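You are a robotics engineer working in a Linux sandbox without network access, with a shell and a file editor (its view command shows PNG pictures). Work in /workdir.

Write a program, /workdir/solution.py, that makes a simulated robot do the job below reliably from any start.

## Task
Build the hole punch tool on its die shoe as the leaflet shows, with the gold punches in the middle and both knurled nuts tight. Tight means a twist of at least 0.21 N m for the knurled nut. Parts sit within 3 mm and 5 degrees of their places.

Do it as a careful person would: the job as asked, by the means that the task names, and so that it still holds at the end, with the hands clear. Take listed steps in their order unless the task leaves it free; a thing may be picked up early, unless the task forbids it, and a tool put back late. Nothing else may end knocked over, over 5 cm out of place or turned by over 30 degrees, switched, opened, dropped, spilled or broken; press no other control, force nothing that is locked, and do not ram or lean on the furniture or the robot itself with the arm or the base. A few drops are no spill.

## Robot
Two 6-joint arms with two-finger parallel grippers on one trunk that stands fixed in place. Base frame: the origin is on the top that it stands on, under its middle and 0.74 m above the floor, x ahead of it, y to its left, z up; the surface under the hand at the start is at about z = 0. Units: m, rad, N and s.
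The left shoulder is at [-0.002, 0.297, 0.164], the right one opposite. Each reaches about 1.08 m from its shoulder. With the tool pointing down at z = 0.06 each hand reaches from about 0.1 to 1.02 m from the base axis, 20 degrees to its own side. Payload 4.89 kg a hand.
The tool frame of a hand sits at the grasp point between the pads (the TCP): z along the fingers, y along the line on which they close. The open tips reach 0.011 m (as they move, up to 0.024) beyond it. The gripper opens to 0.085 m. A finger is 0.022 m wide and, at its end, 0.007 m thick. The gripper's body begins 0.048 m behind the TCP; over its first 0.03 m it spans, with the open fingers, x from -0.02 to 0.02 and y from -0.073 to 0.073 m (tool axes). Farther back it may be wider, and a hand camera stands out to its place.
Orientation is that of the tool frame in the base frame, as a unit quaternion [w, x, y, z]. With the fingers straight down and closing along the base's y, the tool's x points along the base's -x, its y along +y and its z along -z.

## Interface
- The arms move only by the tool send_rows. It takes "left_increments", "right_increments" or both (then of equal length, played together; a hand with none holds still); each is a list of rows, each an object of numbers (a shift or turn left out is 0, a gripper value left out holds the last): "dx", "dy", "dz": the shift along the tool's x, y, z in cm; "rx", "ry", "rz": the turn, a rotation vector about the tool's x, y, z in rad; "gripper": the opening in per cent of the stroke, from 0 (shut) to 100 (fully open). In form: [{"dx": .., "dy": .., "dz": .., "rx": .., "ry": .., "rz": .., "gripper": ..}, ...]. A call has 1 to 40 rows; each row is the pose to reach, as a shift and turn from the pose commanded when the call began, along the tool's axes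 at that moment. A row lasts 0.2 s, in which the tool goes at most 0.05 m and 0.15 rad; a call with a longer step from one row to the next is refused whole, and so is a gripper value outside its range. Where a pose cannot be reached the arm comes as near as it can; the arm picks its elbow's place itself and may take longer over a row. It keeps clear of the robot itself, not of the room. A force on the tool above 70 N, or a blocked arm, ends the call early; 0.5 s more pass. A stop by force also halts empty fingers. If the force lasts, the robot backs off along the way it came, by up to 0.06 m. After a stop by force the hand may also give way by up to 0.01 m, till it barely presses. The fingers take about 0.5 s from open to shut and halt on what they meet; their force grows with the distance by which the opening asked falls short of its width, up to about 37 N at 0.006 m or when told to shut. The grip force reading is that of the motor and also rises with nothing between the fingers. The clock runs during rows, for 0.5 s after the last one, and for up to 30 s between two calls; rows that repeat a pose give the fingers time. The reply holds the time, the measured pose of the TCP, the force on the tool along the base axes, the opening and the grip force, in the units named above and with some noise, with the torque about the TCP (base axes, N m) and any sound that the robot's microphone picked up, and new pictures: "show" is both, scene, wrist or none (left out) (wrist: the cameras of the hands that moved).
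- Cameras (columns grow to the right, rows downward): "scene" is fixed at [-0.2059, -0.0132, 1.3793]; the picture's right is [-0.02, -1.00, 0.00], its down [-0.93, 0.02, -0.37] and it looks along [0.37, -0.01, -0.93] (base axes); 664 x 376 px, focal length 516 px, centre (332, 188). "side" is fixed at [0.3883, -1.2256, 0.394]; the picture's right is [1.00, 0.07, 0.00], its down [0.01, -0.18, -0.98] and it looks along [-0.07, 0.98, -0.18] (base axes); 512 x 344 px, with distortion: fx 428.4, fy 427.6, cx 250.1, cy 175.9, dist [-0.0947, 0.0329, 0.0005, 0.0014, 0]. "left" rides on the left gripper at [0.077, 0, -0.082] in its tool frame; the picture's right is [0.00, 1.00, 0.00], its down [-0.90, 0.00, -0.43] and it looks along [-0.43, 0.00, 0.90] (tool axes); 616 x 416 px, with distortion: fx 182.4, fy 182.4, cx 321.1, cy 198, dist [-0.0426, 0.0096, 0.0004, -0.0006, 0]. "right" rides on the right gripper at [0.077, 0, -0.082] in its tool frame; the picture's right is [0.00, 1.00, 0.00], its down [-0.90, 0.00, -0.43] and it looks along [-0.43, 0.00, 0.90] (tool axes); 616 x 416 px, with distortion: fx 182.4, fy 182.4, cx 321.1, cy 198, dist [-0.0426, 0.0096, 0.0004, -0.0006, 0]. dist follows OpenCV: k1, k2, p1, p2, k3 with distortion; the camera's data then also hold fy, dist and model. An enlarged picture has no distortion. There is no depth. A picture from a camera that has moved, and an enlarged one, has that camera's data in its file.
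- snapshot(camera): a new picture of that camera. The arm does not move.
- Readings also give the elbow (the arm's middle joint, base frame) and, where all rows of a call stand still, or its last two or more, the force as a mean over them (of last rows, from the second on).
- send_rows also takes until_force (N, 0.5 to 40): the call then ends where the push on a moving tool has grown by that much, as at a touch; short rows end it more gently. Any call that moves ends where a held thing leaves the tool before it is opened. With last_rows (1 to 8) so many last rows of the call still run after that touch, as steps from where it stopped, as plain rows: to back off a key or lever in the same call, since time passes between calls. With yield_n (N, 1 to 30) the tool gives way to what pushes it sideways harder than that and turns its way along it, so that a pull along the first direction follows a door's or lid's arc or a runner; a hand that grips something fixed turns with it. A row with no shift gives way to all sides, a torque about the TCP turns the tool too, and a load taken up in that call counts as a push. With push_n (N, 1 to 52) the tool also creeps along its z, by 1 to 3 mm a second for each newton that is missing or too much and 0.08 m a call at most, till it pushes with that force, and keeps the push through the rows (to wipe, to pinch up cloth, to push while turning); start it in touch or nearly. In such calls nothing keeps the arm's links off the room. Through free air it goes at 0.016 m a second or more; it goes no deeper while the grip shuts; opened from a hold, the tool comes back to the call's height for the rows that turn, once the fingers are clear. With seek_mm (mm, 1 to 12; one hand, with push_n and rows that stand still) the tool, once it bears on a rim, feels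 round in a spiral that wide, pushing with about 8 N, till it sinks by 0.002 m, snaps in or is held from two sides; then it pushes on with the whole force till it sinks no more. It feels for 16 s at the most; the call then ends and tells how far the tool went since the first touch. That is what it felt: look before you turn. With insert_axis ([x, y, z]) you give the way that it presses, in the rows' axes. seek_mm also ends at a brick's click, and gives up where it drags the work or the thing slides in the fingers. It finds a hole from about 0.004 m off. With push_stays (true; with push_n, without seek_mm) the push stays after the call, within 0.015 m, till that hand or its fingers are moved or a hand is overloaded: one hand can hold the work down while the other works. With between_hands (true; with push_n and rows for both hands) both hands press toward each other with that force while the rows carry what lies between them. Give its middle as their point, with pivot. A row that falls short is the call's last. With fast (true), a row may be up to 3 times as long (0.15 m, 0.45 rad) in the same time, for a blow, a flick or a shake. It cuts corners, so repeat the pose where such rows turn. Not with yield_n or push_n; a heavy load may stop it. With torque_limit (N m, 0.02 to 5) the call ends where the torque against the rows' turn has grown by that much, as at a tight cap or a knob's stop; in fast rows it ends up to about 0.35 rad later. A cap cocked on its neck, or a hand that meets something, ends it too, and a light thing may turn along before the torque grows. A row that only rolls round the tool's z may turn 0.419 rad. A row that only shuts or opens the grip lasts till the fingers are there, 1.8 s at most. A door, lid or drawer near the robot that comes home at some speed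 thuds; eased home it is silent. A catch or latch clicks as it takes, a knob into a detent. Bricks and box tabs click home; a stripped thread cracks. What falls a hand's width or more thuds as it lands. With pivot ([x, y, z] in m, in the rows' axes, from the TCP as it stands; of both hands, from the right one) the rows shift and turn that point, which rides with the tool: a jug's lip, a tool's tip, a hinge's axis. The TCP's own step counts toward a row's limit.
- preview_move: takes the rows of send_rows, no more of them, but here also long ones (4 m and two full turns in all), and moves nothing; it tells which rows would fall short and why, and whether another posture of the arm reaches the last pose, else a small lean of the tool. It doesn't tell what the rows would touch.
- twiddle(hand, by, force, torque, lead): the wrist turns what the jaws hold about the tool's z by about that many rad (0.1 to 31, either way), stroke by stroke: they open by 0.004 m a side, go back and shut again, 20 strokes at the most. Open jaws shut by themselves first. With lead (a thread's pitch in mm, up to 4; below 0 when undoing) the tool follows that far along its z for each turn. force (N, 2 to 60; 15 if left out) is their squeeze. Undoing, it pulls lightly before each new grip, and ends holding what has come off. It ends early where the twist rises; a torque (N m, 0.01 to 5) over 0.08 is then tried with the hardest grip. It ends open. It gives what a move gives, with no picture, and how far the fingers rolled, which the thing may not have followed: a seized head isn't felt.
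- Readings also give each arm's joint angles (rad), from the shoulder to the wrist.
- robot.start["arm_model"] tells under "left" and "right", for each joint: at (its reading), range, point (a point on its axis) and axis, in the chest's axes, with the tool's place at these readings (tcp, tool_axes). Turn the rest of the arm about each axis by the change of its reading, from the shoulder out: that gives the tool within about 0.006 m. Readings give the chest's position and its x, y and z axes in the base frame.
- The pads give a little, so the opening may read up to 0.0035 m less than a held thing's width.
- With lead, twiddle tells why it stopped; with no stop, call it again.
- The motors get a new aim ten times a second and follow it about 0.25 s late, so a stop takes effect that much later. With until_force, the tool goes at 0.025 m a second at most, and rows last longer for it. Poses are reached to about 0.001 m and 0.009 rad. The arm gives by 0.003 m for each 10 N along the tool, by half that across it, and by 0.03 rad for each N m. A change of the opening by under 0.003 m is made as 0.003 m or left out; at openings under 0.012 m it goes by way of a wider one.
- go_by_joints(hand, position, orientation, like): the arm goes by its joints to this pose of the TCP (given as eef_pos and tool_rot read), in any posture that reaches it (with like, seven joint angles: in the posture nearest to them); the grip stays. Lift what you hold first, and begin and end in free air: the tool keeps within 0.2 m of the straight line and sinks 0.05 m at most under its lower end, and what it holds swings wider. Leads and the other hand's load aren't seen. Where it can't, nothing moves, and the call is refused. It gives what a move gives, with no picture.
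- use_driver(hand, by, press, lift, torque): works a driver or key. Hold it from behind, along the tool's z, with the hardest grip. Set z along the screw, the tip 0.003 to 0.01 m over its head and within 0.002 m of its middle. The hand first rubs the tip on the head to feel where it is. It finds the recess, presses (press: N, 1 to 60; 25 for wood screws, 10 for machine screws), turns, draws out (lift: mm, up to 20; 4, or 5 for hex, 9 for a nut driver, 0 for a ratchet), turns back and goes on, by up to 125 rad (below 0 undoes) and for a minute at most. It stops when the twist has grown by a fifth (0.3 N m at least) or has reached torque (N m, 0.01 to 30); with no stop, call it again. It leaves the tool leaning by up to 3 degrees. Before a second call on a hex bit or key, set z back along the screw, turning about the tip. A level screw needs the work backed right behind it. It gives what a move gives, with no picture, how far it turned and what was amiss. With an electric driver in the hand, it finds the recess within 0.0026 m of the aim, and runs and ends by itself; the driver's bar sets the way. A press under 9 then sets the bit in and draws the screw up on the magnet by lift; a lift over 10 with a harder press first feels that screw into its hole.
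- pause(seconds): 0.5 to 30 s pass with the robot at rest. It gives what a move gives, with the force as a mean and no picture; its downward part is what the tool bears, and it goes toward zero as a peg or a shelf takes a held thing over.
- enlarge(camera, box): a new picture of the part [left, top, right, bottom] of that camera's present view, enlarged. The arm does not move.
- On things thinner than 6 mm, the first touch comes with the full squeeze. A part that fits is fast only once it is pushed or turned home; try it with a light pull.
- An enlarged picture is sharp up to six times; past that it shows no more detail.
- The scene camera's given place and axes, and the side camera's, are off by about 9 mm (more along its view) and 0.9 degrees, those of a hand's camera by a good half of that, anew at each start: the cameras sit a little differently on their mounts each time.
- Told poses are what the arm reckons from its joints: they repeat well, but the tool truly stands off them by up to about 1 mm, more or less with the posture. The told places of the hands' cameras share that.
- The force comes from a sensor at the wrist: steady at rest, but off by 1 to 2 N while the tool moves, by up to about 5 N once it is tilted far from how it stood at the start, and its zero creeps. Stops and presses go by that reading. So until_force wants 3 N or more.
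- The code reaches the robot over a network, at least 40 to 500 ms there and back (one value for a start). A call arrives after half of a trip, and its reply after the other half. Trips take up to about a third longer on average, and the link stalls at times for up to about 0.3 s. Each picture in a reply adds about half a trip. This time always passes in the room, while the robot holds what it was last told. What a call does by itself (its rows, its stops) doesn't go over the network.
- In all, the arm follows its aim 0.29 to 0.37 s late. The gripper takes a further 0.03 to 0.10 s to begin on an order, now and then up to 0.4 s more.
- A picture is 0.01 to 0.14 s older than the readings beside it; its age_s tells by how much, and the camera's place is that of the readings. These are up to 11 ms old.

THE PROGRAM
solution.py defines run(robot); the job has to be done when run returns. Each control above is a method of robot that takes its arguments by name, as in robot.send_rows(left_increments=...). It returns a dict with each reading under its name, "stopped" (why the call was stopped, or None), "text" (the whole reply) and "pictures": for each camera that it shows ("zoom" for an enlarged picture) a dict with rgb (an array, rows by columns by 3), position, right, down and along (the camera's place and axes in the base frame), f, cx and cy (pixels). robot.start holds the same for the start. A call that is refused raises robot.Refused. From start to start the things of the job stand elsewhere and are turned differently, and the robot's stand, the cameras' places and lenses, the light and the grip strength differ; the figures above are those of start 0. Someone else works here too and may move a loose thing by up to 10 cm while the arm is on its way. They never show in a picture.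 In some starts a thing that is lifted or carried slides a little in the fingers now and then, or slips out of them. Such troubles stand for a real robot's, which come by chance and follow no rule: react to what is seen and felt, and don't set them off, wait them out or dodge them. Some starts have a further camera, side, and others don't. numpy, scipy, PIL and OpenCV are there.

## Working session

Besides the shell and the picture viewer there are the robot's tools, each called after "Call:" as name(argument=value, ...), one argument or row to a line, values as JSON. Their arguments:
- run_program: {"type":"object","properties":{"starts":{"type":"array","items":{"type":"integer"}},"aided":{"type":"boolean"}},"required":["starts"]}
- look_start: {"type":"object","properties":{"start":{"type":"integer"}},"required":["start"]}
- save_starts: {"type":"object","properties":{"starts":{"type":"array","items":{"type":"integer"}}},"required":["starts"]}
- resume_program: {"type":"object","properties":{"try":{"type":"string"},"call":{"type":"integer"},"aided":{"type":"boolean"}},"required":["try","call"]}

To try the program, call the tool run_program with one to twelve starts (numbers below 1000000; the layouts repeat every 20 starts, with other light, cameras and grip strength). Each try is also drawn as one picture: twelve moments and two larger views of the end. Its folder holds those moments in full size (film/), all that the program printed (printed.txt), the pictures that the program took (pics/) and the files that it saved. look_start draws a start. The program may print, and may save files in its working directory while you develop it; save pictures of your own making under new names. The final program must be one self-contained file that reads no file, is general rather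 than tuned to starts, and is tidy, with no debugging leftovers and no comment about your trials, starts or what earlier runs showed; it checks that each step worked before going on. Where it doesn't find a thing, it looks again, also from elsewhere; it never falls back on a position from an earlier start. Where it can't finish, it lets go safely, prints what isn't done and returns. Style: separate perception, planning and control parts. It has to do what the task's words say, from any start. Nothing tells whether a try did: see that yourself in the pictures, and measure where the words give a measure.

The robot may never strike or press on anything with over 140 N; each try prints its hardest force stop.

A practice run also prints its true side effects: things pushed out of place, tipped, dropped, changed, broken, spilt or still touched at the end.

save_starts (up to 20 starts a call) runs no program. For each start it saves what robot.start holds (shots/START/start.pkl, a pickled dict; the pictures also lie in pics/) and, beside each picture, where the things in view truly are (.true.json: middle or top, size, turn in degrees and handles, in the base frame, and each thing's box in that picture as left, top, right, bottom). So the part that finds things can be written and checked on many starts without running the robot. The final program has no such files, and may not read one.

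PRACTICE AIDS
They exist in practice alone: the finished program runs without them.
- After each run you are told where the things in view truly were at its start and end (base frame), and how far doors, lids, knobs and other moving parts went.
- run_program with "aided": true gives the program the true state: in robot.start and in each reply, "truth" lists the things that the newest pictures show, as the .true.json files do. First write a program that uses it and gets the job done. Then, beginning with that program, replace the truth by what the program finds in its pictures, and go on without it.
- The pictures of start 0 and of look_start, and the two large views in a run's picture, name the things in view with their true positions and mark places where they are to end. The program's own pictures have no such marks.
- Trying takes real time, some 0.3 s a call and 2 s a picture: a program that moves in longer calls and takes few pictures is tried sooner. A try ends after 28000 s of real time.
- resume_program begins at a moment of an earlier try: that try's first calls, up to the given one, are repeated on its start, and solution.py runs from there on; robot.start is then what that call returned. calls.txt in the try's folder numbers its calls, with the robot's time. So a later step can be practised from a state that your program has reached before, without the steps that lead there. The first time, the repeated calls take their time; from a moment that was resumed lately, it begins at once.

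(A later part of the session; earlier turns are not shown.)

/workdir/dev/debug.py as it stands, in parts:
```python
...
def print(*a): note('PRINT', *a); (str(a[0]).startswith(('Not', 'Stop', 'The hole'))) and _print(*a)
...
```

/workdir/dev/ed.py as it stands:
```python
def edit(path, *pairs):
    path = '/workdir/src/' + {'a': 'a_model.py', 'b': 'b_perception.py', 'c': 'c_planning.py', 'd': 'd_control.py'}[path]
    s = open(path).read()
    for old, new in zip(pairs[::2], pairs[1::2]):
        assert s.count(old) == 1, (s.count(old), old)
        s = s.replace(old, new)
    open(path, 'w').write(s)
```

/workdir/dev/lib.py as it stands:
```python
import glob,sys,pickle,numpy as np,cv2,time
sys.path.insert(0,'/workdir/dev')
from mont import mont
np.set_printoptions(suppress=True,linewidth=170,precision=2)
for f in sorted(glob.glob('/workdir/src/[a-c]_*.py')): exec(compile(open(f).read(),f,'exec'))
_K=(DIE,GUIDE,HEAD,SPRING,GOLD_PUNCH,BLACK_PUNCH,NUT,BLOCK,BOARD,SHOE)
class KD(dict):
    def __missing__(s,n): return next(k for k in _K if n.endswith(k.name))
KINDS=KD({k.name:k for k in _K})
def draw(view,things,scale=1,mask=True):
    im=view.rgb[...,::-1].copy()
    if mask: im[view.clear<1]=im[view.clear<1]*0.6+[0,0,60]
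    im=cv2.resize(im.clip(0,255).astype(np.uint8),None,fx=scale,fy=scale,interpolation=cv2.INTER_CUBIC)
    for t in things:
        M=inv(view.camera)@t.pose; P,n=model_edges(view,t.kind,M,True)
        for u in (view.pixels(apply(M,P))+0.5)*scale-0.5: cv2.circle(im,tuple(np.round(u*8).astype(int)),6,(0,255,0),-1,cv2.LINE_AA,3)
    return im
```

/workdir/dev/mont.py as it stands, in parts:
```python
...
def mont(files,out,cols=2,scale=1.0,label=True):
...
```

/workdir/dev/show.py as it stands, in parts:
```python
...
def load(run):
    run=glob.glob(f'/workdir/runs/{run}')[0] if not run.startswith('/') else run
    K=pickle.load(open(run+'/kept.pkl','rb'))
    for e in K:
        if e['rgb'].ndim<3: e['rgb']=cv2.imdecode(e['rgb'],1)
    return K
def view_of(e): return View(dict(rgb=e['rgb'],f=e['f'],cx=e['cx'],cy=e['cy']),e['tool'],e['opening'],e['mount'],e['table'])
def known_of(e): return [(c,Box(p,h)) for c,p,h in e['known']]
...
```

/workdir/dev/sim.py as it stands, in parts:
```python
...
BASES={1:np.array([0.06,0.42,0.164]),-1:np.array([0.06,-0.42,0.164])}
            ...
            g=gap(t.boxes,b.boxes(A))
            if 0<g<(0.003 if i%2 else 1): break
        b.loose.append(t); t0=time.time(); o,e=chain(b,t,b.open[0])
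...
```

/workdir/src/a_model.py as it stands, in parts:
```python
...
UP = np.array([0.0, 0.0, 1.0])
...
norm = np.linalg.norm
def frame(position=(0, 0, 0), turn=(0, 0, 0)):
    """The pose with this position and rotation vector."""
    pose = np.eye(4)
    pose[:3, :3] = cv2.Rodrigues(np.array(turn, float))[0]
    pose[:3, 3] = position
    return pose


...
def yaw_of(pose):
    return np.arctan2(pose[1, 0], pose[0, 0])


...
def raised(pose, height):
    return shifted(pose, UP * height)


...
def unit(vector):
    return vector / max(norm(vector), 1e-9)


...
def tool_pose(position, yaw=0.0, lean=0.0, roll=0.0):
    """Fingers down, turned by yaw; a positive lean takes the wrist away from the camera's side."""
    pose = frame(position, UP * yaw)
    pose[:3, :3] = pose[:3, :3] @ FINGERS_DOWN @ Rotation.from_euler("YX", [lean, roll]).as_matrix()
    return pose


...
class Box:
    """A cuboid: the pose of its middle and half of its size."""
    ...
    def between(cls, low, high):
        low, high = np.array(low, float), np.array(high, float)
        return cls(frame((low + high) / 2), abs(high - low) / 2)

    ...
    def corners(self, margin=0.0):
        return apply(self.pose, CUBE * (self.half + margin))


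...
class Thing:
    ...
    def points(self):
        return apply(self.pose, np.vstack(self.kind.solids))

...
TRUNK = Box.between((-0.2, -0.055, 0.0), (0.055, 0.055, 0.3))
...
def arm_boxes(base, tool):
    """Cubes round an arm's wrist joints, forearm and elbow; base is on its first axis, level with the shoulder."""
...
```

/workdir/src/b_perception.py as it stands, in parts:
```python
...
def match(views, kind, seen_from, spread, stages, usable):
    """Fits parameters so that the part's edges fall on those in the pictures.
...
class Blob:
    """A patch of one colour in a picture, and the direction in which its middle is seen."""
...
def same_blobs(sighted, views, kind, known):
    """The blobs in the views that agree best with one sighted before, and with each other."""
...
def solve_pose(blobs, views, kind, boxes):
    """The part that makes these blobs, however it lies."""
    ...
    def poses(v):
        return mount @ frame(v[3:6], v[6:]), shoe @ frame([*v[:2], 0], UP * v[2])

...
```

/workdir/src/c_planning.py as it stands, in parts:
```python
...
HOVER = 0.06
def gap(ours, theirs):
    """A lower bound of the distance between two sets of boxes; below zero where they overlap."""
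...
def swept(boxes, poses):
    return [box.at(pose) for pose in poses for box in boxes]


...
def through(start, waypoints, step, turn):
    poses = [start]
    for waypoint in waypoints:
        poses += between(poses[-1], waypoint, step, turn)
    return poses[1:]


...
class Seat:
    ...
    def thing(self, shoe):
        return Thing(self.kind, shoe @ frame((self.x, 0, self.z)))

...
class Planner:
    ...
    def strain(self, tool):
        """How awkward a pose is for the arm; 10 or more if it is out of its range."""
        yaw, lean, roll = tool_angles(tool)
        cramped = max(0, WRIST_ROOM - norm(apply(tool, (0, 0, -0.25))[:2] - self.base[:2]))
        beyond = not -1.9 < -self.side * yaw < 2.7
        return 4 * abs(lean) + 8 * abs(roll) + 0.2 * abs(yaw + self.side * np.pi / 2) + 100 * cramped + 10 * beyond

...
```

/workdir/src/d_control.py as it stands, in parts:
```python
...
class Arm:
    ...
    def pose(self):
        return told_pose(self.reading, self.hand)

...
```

```bash
cd /workdir/dev && python3 - <<'E'
from ed import edit
edit('c',
'''        poses = [tool, raised(tool, HOVER / 3), raised(tool, HOVER)]
        return (self.strain(tool) < 10 and gap(swept(body, poses), self.obstacles) > margin
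                and gap(arm_boxes(self.base, poses[0]) + arm_boxes(self.base, poses[-1]), self.obstacles) > 0)
''','''        poses = [raised(tool, height) for height in (0, HOVER / 3, HOVER, max(0, CARRY_Z - tool[2, 3]))]
        return (self.strain(tool) < 10 and gap(swept(body, poses[:3]), self.obstacles) > margin
                and gap(arm_boxes(self.base, poses[0]) + arm_boxes(self.base, poses[3]), self.obstacles) > 0)
''',
"HOVER = 0.06\n","HOVER = 0.06\nCARRY_Z = 0.16\n",
"through(start, way, 0.05, 0.3)","through(start, way, 0.03, 0.2)",
'''        headings = np.arctan2(lengthwise[1], lengthwise[0]) + np.radians([0, 180, 90, 270, 45, 135, 225, 315])
        tight = min(0, gap(swept(thing.boxes, [frame(UP * 0.002)]), self.obstacles)) - 0.002
''','''        beside = [box for box in self.obstacles if box.corners()[:, 2].max() > thing.points[:, 2].min() + 0.003]
        nearest = min(beside, key=lambda box: gap(thing.boxes, [box]))
        headings = np.r_[np.arctan2(lengthwise[1], lengthwise[0]) + np.radians([0, 180, 90, 270, 45, 135, 225, 315]),
                         yaw_of(nearest.pose) + np.radians([0, 180, 90, 270])]
        tight = min(0, gap(thing.boxes, [nearest])) - 0.002
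''',
'''            if gap(swept(thing.boxes, [frame(shift + UP * 0.002) for shift in shifts]), self.obstacles) > tight:
''','''            if gap(swept(thing.boxes, [frame(shift) for shift in shifts]), beside) > tight:
''',
"for aside in (0, 0.006, -0.006):","for aside in (0, 0.006, -0.006, 0.011, -0.011):")
E
python3 - <<'E'
from sim import *
for p,y,l in (((0.1786,0.2478,0.338),-116,28.6),((0.198+0.002,0.259-0.008,0.34),-112,20.1),((0.15,0.193,0.34),-90,11.5),((0.15,0.175,0.34),-76,0),((0.1455,0.149,0.34),-70,0),((0.1526,0.1856,0.34),-107,11.5)):
    print(p,max(arm_boxes(BASES[1],tool_pose((*p[:2],z),np.radians(y),np.radians(l)))[-1].pose[1,3] for z in np.arange(0.1,0.35,0.02)))
E
sed -i 's/(0.003 if i%2 else 1)/(0.003 if i%2 or len(sys.argv)>4 else 1)/' sim.py
(timeout 550 python3 sim.py nat > /tmp/nat.txt 2>&1; timeout 450 python3 sim.py rnd 2 50 tight > /tmp/r2.txt 2>&1) & timeout 550 python3 sim.py rnd 3 50 tight > /tmp/r1.txt 2>&1; wait; cut -c1-130 /tmp/nat.txt; cat /tmp/r1.txt /tmp/r2.txt | wc -l; grep -h "STUCK\|LOOP\|Error" /tmp/r1.txt /tmp/r2.txt | cut -c1-170; cat /tmp/r1.txt /tmp/r2.txt | grep -c shove
```

```text
(0.1786, 0.2478, 0.338) 0.5978960220750176
(0.2, 0.251, 0.34) 0.5727701363734181
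(0.15, 0.193, 0.34) 0.5836671671933301
(0.15, 0.175, 0.34) 0.5883937485931825
(0.1455, 0.149, 0.34) 0.5887093862605521
(0.1526, 0.1856, 0.34) 0.5901720217820514
0 elbow 0.559 t 2 []
1 elbow 0.535 t 2 [('spring', ['R11>11']), ('nut', ['R20>20(t0)', 'R0>0'])]
2 elbow 0.560 t 3 [('spring', ['R11>11']), ('nut', ['R11>11(t0)', 'R0>0'])]
3 elbow 0.557 t 2 [('die plate', ['L11>11'])]
4 elbow 0.559 t 3 [('die plate', ['L20>20']), ('guide plate', ['L11>11']), ('nut', ['R11>11(t0)', 'R0>0'])]
5 elbow 0.560 t 3 [('die plate', ['L11>11']), ('nut', ['R11>11(t0)', 'R0>0'])]
6 elbow 0.559 t 2 [('die plate', ['L11>11'])]
7 elbow 0.560 t 3 [('die plate', ['L11>11']), ('nut', ['R11>11(t0)', 'R0>0'])]
8 elbow 0.560 t 3 [('spring', ['R11>11']), ('nut', ['R11>11(t0)', 'R0>0']), ('nut', ['R20>20(t0)', 'R0>0'])]
9 elbow 0.559 t 2 [('die plate', ['L20>20']), ('spring', ['R11>11']), ('nut', ['R11>11(t0)', 'R0>0'])]
10 elbow 0.560 t 2 [('die plate', ['L46>46(t0)', 'L0>0'])]
11 elbow 0.548 t 1 [('head plate', ['L-11>-11'])]
12 elbow 0.558 t 1 [('spring', ['R11>11'])]
13 elbow 0.560 t 3 [('die plate', ['L20>20']), ('nut', ['R11>11(t0)', 'R0>0'])]
14 elbow 0.544 t 2 [('spring', ['R11>11'])]
15 elbow 0.523 t 1 []
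16 elbow 0.560 t 3 [('die plate', ['L11>11']), ('spring', ['R11>11']), ('nut', ['R11>11(t0)', 'R0>0'])]
17 elbow 0.558 t 2 [('die plate', ['L20>20']), ('guide plate', ['L11>11'])]
18 elbow 0.545 t 1 [('die plate', ['L20>20'])]
19 elbow 0.559 t 2 []
100
28 lay 11 spring [466. 140.] tilt 90 gap 1 STUCK e 0.000 t 31
25
```

```bash
cd /workdir/dev && python3 - <<'E'
from ed import edit
edit('a',
'''# The trunk, the table, and the space beyond its far edge and its sides, where there may be walls.
ROOM = [TRUNK, Box.between((-1, -1, -0.2), (1, 1, 0)), Box.between((0.79, -1, 0), (1, 1, 1.5)),
        Box.between((-1, 0.62, 0), (1, 1, 1.5)), Box.between((-1, -1, 0), (1, -0.62, 1.5))]
''','''# The robot's trunk, the table, and the walls behind its far edge and its left edge.
ROOM = [TRUNK, Box.between((-1, -1, -0.2), (1, 1, 0)),
        Box.between((0.79, -1, 0), (1, 1, 1.5)), Box.between((-1, 0.62, 0), (1, 1, 1.5))]
''')
E
cat > solv.py <<'E'
from show import *
import re
ims=[]
for d in sorted(sum((glob.glob(f'/workdir/runs/{p}') for p in sys.argv[1:]),[])):
    K=load(d)
    for l in open(d+'/notes.txt'):
        m=re.match(r'\s+#(\d+) solved (\d) of (\d) (.*?) \[(.*?)\] tilt (\d+).* q (\S+)',l)
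        if not m or float(m[7])<0.15: continue
        i=int(m[1]); kind=KINDS[m[4]]; c=np.array(m[5].split(),float)/1000; views=[view_of(e) for e in K[i:i+int(m[3])]]; known=known_of(K[i])
        v=views[0]; eye=np.array([0.33,0.26*np.sign(c[1]),0.42]); b=Blob(type('V',(),dict(eye=eye)),None,unit(c-eye))
        g=same_blobs(b,views,kind,known)
        if not g: print(d[-12:],i,'no group'); continue
        t=solve_pose(g,views,kind,[b for _,b in known]); e=norm(t.middle-c)*1000
        if e>1.5 or abs(np.degrees(t.tilt)-int(m[6]))>5 or abs(t.quality-float(m[7]))>0.1 or t.quality<0.58:
            print(d[-12:],i,kind.name,c*1000,'tilt',m[6],'q',m[7],'->',t.middle*1000,'tilt %.0f q %.2f'%(np.degrees(t.tilt),t.quality)); ims.append(draw(views[0],[t],mask=False))
if ims: mont(ims[:16],'/workdir/pics/m.png',4,0.55)
E
timeout 570 python3 solv.py '022_*' '023_*' '021_start19'
```

```text
s/022_start1 37 spring [315.5  40.6  49.5] tilt 0 q 0.78 -> [315.99  40.34  46.2 ] tilt 0 q 0.75
s/022_start1 150 black punch [402.9 -28.  137.8] tilt 80 q 0.20 -> [408.93 -36.7  138.89] tilt 119 q 0.12
s/022_start1 169 black punch [407.8 -23.  140.3] tilt 70 q 0.19 -> [419.01 -30.21 142.09] tilt 84 q 0.20
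023_start112 102 gold punch [ 374.6 -158.3   39.7] tilt 56 q 0.41 -> [ 374.61 -158.32   39.73] tilt 56 q 0.41
023_start112 216 nut [340.1 182.7  17.9] tilt 157 q 0.37 -> [340.59 180.62  14.76] tilt 90 q 0.69
023_start112 219 nut [297.4  22.3  15.7] tilt 98 q 0.46 -> [296.04  25.92  15.78] tilt 99 q 0.44
023_start116 89 black punch [ 332.9 -230.4   25.2] tilt 0 q 0.59 -> [ 333.17 -228.69   24.74] tilt 0 q 0.60
```

View /workdir/pics/m.png

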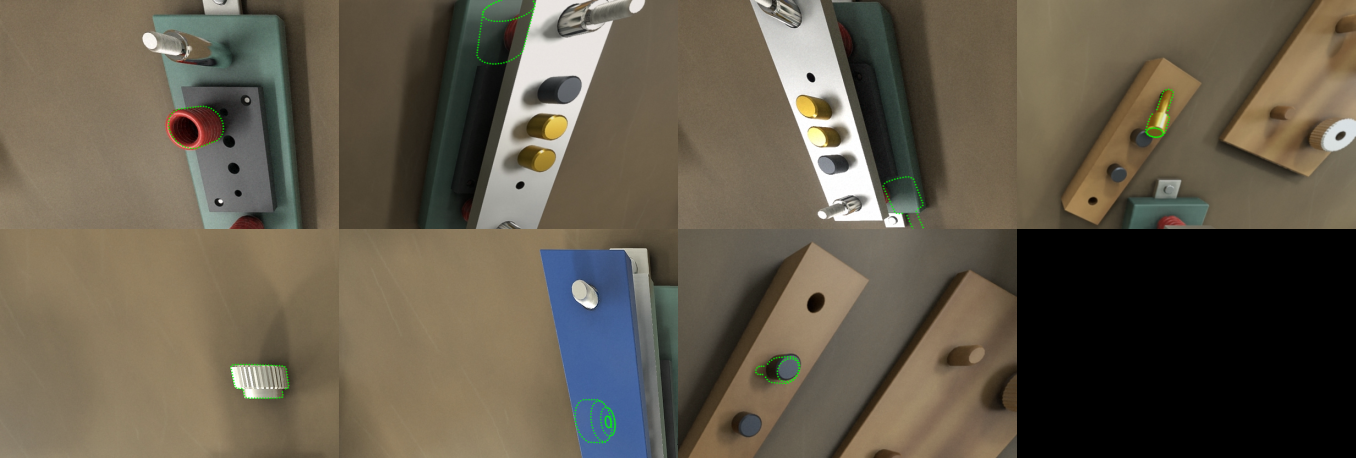

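```bash
cd /workdir; wc -l src/*.py dev/*.py; cat build.sh
```

```text
   301 src/a_model.py
   465 src/b_perception.py
   318 src/c_planning.py
   578 src/d_control.py
    22 dev/base.py
    82 dev/cal0.py
    22 dev/cal1.py
    45 dev/col.py
    71 dev/collect.py
    70 dev/debug.py
     7 dev/ed.py
    25 dev/inject.py
    17 dev/lib.py
    15 dev/mont.py
    25 dev/show.py
    76 dev/sim.py
    16 dev/solv.py
    20 dev/stat.py
    36 dev/t1.py
    11 dev/t2.py
  2222 total
#!/bin/bash
# ./build.sh final | ./build.sh [extra dev files]
cd /workdir
if [ "$1" = final ]; then cat src/*.py > solution.py; else cat src/*.py dev/debug.py "$@" > solution.py; fi
python3 -m py_compile solution.py && wc -l solution.py
```

```bash
cd /workdir; cat src/a_model.py
```

```text
"""Builds the hole punch tool on its die shoe.

The file has four parts: the shapes of the things, perception (finding them
with the hand cameras), planning (grasps and ways that keep clear) and control
(moving the arms and checking each step).  Units are m, rad and N; a pose is a
4 x 4 matrix in the base frame unless its name says otherwise.
"""
import itertools
from collections import Counter
from contextlib import suppress
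from dataclasses import dataclass, field
from functools import cached_property

import cv2
import numpy as np
from scipy.spatial.transform import Rotation

# =============================================================================
# Geometry and the shapes of the things
# =============================================================================

UP = np.array([0.0, 0.0, 1.0])
FINGERS_DOWN = np.diag([-1.0, 1.0, -1.0])
CUBE = np.array(list(itertools.product((-1.0, 1.0), repeat=3)))
inv = np.linalg.inv
norm = np.linalg.norm


def frame(position=(0, 0, 0), turn=(0, 0, 0)):
    """The pose with this position and rotation vector."""
    pose = np.eye(4)
    pose[:3, :3] = cv2.Rodrigues(np.array(turn, float))[0]
    pose[:3, 3] = position
    return pose


def turn_of(pose):
    return Rotation.from_matrix(pose[:3, :3]).as_rotvec()


def yaw_of(pose):
    return np.arctan2(pose[1, 0], pose[0, 0])


def apply(pose, points):
    return np.asarray(points) @ pose[:3, :3].T + pose[:3, 3]


def shifted(pose, shift):
    return frame(shift) @ pose


def raised(pose, height):
    return shifted(pose, UP * height)


def turned_about(pose, point, turn):
    return frame(point, turn) @ shifted(pose, -np.asarray(point))


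def unit(vector):
    return vector / max(norm(vector), 1e-9)


def angle_between(a, b):
    return np.arctan2(norm(np.cross(a, b)), np.dot(a, b))


def turn_between(a, b):
    """The shortest turn that takes the direction a to b."""
    return unit(np.cross(a, b)) * angle_between(a, b)


def tool_pose(position, yaw=0.0, lean=0.0, roll=0.0):
    """Fingers down, turned by yaw; a positive lean takes the wrist away from the camera's side."""
    pose = frame(position, UP * yaw)
    pose[:3, :3] = pose[:3, :3] @ FINGERS_DOWN @ Rotation.from_euler("YX", [lean, roll]).as_matrix()
    return pose


def tool_angles(pose):
    """The yaw, lean and roll of tool_pose."""
    return Rotation.from_matrix(pose[:3, :3] @ FINGERS_DOWN).as_euler("ZYX") * [1, 1, -1]


def circle(radius, z, x=0.0, y=0.0, count=40):
    angle = np.linspace(0, 2 * np.pi, count, endpoint=False)
    return np.c_[x + radius * np.cos(angle), y + radius * np.sin(angle), np.full(count, z)]


def rectangle(length, width, z):
    return np.c_[np.array([[1, 1], [-1, 1], [-1, -1], [1, -1]]) * [length / 2, width / 2], np.full(4, z)]


@dataclass
class Box:
    """A cuboid: the pose of its middle and half of its size."""
    pose: np.ndarray
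    half: np.ndarray

    @classmethod
    def between(cls, low, high):
        low, high = np.array(low, float), np.array(high, float)
        return cls(frame((low + high) / 2), abs(high - low) / 2)

    def at(self, pose):
        return Box(pose @ self.pose, self.half)

    def corners(self, margin=0.0):
        return apply(self.pose, CUBE * (self.half + margin))


@dataclass(eq=False)
class Kind:
    """A shape, with its origin under its middle and its x along its length.

    solids are the corner points of convex pieces, the one to grip first; top and bottom are the closed lines
    that show on these faces, the outermost first.  The sides of a shiny part mirror what is round it, so that
    only its upper face has its colour.  A reversible part works either way up.  On a part that stands, the
    finger tips may go down to the height grip_z.
    """
    name: str
    colour: str
    size: tuple
    solids: list
    top: list = field(default_factory=list)
    bottom: list = field(default_factory=list)
    round: bool = False
    shiny: bool = False
    reversible: bool = False
    grip_z: float = 0.002

    @property
    def height(self):
        return self.size[2]

    @cached_property
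    def boxes(self):
        return [Box.between(solid.min(0), solid.max(0)) for solid in self.solids]

    @property
    def rests(self):
        """The tilts at which it can rest on the table."""
        return (0, np.pi / 2, np.pi) if self.height < 2 * self.size[1] else (np.pi / 2,)

    def turned_over(self, pose):
        return pose @ frame(UP * self.height, (np.pi, 0, 0))


@dataclass(eq=False)
class Thing:
    """A thing at its place, and how well the pictures bore that out, from 0 to 1."""
    kind: Kind
    pose: np.ndarray
    quality: float = 1.0

    @property
    def middle(self):
        return apply(self.pose, UP * self.kind.height / 2)

    @property
    def tilt(self):
        return angle_between(self.pose[:3, 2], UP)

    @property
    def points(self):
        return apply(self.pose, np.vstack(self.kind.solids))

    @property
    def boxes(self):
        return [box.at(self.pose) for box in self.kind.boxes]

    @property
    def on_table(self):
        return Thing(self.kind, raised(self.pose, -self.points[:, 2].min()))

    def surroundings(self, margin):
        return np.vstack([box.corners(margin) for box in self.boxes])


def slab(name, colour, size, holes=(), **traits):
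    """A cuboid with pairs of holes (x, y, diameter) on opposite sides of its middle."""
    length, width, height = size
    top, bottom = ([rectangle(length, width, z)] + [circle(d / 2, z, side * x, side * y)
                                                    for x, y, d in holes for side in (1, -1)] for z in (height, 0))
    return Kind(name, colour, size, [np.vstack([bottom[0], top[0]])], top, bottom, **traits)


def turned(name, colour, size, pieces, top=(), bottom=(), **traits):
    """A round part, from the outline of each piece and the rings on its faces, all as (radius, z) in mm."""
    def rings(outline):
        return [circle(radius / 1000, z / 1000) for radius, z in outline]

    return Kind(name, colour, size, [np.vstack(rings(piece)) for piece in pieces], rings(top), rings(bottom),
                round=True, **traits)


def punch(name, colour, shank_mm, **traits):
    pieces = [[(7, 26), (7, 39), (6, 40)], [(shank_mm / 2 - 1.2, 0), (shank_mm / 2, 1.6), (shank_mm / 2, 26)]]
    return turned(name, colour, (0.014, 0.014, 0.040), pieces, [(6, 40)], [(7, 26)], grip_z=0.028, **traits)


def shoe_body(length, width, height, radius):
    rings = [rectangle(length - 2 * radius * (1 - np.cos(a)), width - 2 * radius * (1 - np.cos(a)),
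                       height - radius * (1 - np.sin(a))) for a in np.linspace(0, np.pi / 2, 5)]
    return Kind("die shoe", "green", (length, width, height), [np.vstack(rings + [rectangle(length, width, 0)])])


POST_X, GOLD_X, BLACK_X = 0.062, 0.0095, 0.0285
DOWEL_X, DOWEL_Y = 0.036, -0.016
DOWEL_TOP, POST_TOP, STUD_TOP = 0.030, 0.076, 0.096
THREAD_PITCH = 0.00125
PUNCH_HOLES = [(GOLD_X, 0, 0.0086), (BLACK_X, 0, 0.0056)]

SHOE = shoe_body(0.170, 0.080, 0.020, 0.0015)
DIE = slab("die plate", "dark", (0.088, 0.050, 0.012), PUNCH_HOLES + [(DOWEL_X, DOWEL_Y, 0.0066)])
GUIDE = slab("guide plate", "silver", (0.156, 0.044, 0.012), PUNCH_HOLES + [(POST_X, 0, 0.0147)],
             shiny=True, reversible=True)
HEAD = slab("head plate", "blue", (0.156, 0.036, 0.010), [(POST_X, 0, 0.009)], reversible=True)
SPRING = turned("spring", "red", (0.024, 0.024, 0.030), [[(10, 0.8), (11.6, 3), (11.6, 27), (10, 29.2)]],
                reversible=True, grip_z=0.016)
GOLD_PUNCH = punch("gold punch", "gold", 8)
BLACK_PUNCH = punch("black punch", "black", 5, shiny=True)
NUT = turned("nut", "silver", (0.030, 0.030, 0.017),
             [[(14, 5), (14.8, 6), (14.8, 16), (14, 17)], [(10, 0), (10.7, 0.7), (10.7, 5)]],
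             [(14, 17), (4, 17)], [(14, 5), (10, 0), (4, 0)], shiny=True, grip_z=0.005)
BLOCK = slab("punch block", "wood", (0.150, 0.040, 0.030))
BOARD = slab("parts board", "wood", (0.150, 0.110, 0.008))

# What each holder carries, with the height of those parts' feet.
CONTENTS = {BLOCK: {GOLD_PUNCH: 0.004, BLACK_PUNCH: 0.004}, BOARD: {SPRING: 0.008, NUT: 0.008}}

TRUNK = Box.between((-0.2, -0.055, 0.0), (0.055, 0.055, 0.3))
WORK_AREA = np.array([[0.0, -0.56], [0.75, 0.56]])

# The robot's trunk, the table, and the walls behind its far edge and its left edge.
ROOM = [TRUNK, Box.between((-1, -1, -0.2), (1, 1, 0)),
        Box.between((0.79, -1, 0), (1, 1, 1.5)), Box.between((-1, 0.62, 0), (1, 1, 1.5))]


def shoe_fittings(shoe):
    """The bare metal on the shoe: its lugs, dowels, posts and studs."""
    boxes = []
    for side in (1, -1):
        boxes.append(Box.between((side * 0.085, -0.013, 0), (side * 0.106, 0.013, 0.010)))
        for x, y, radius, top in ((DOWEL_X, DOWEL_Y, 0.003, DOWEL_TOP), (POST_X, 0, 0.007, POST_TOP),
                                  (POST_X, 0, 0.004, STUD_TOP)):
            boxes.append(Box.between((-radius, -radius, SHOE.height), (radius, radius, top))
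                         .at(frame((side * x, side * y, 0))))
    return [box.at(shoe) for box in boxes]


def leaflet_box(foot):
    """The leaflet's front sheet, which leans back from its foot, and the room behind it."""
    way = foot[1] - foot[0]
    standing = frame((foot[0] + foot[1]) / 2, UP * (np.arctan2(way[1], way[0]) - np.pi / 2))
    half = norm(way) / 2 + 0.005
    return Box.between((0, -half, 0), (0.19, half, 0.29)).at(standing @ frame(turn=(0, 0.33, 0)))


STROKE = 0.085


def tip_reach(opening):
    """How far the finger tips reach beyond the TCP; they swing on an arc as the gripper shuts."""
    return np.sqrt(0.05715 ** 2 - (opening / 2 - 0.0053) ** 2) - 0.0329


def finger_boxes(opening):
    tip, inner = tip_reach(opening), opening / 2
    return [Box.between((-0.011, side * inner, tip - back), (0.011, side * (inner + thick), tip - front))
            for side in (1, -1) for thick, front, back in ((0.0075, 0.0, 0.04), (0.018, 0.02, 0.065))]


def gripper_boxes(opening):
    links = 0.064 + 0.009 * opening / STROKE
    return finger_boxes(opening) + [
        Box.between((-0.020, -links, -0.098), (0.020, links, -0.040)),
        Box.between((-0.055, -0.038, -0.125), (0.040, 0.038, -0.081)),
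        Box.between((0.040, -0.045, -0.125), (0.098, 0.045, -0.080)),
        Box.between((-0.048, -0.048, -0.280), (0.048, 0.048, -0.125))]


UPPER_ARM, FOREARM, WRIST_OFFSET = 0.425, 0.392, 0.134


def arm_boxes(base, tool):
    """Cubes round an arm's wrist joints, forearm and elbow; base is on its first axis, level with the shoulder."""
    side, wrist = np.sign(base[1]), apply(tool, (0, 0, -0.242))
    way = (wrist - base) * [1, 1, 0]
    ahead = apply(frame(turn=UP * side * np.arcsin(min(1, WRIST_OFFSET / norm(way)))), unit(way))
    outward = side * np.cross(UP, ahead)
    joint = wrist - 0.1 * side * unit(np.cross(tool[:3, 2], outward))
    span = joint + WRIST_OFFSET * outward - base
    bend = np.arccos(np.clip((UPPER_ARM ** 2 + span @ span - FOREARM ** 2) / (2 * UPPER_ARM * norm(span)), -1, 1))
    slope = np.arctan2(span[2], span @ ahead) + bend
    elbow = base + UPPER_ARM * (np.cos(slope) * ahead + np.sin(slope) * UP)
    middles = [joint, joint + 0.06 * outward, *np.linspace(base + span, elbow, 5)]
    return [Box(frame(middle), np.full(3, half)) for middle, half in zip(middles, [0.045] * 6 + [0.06])]
```

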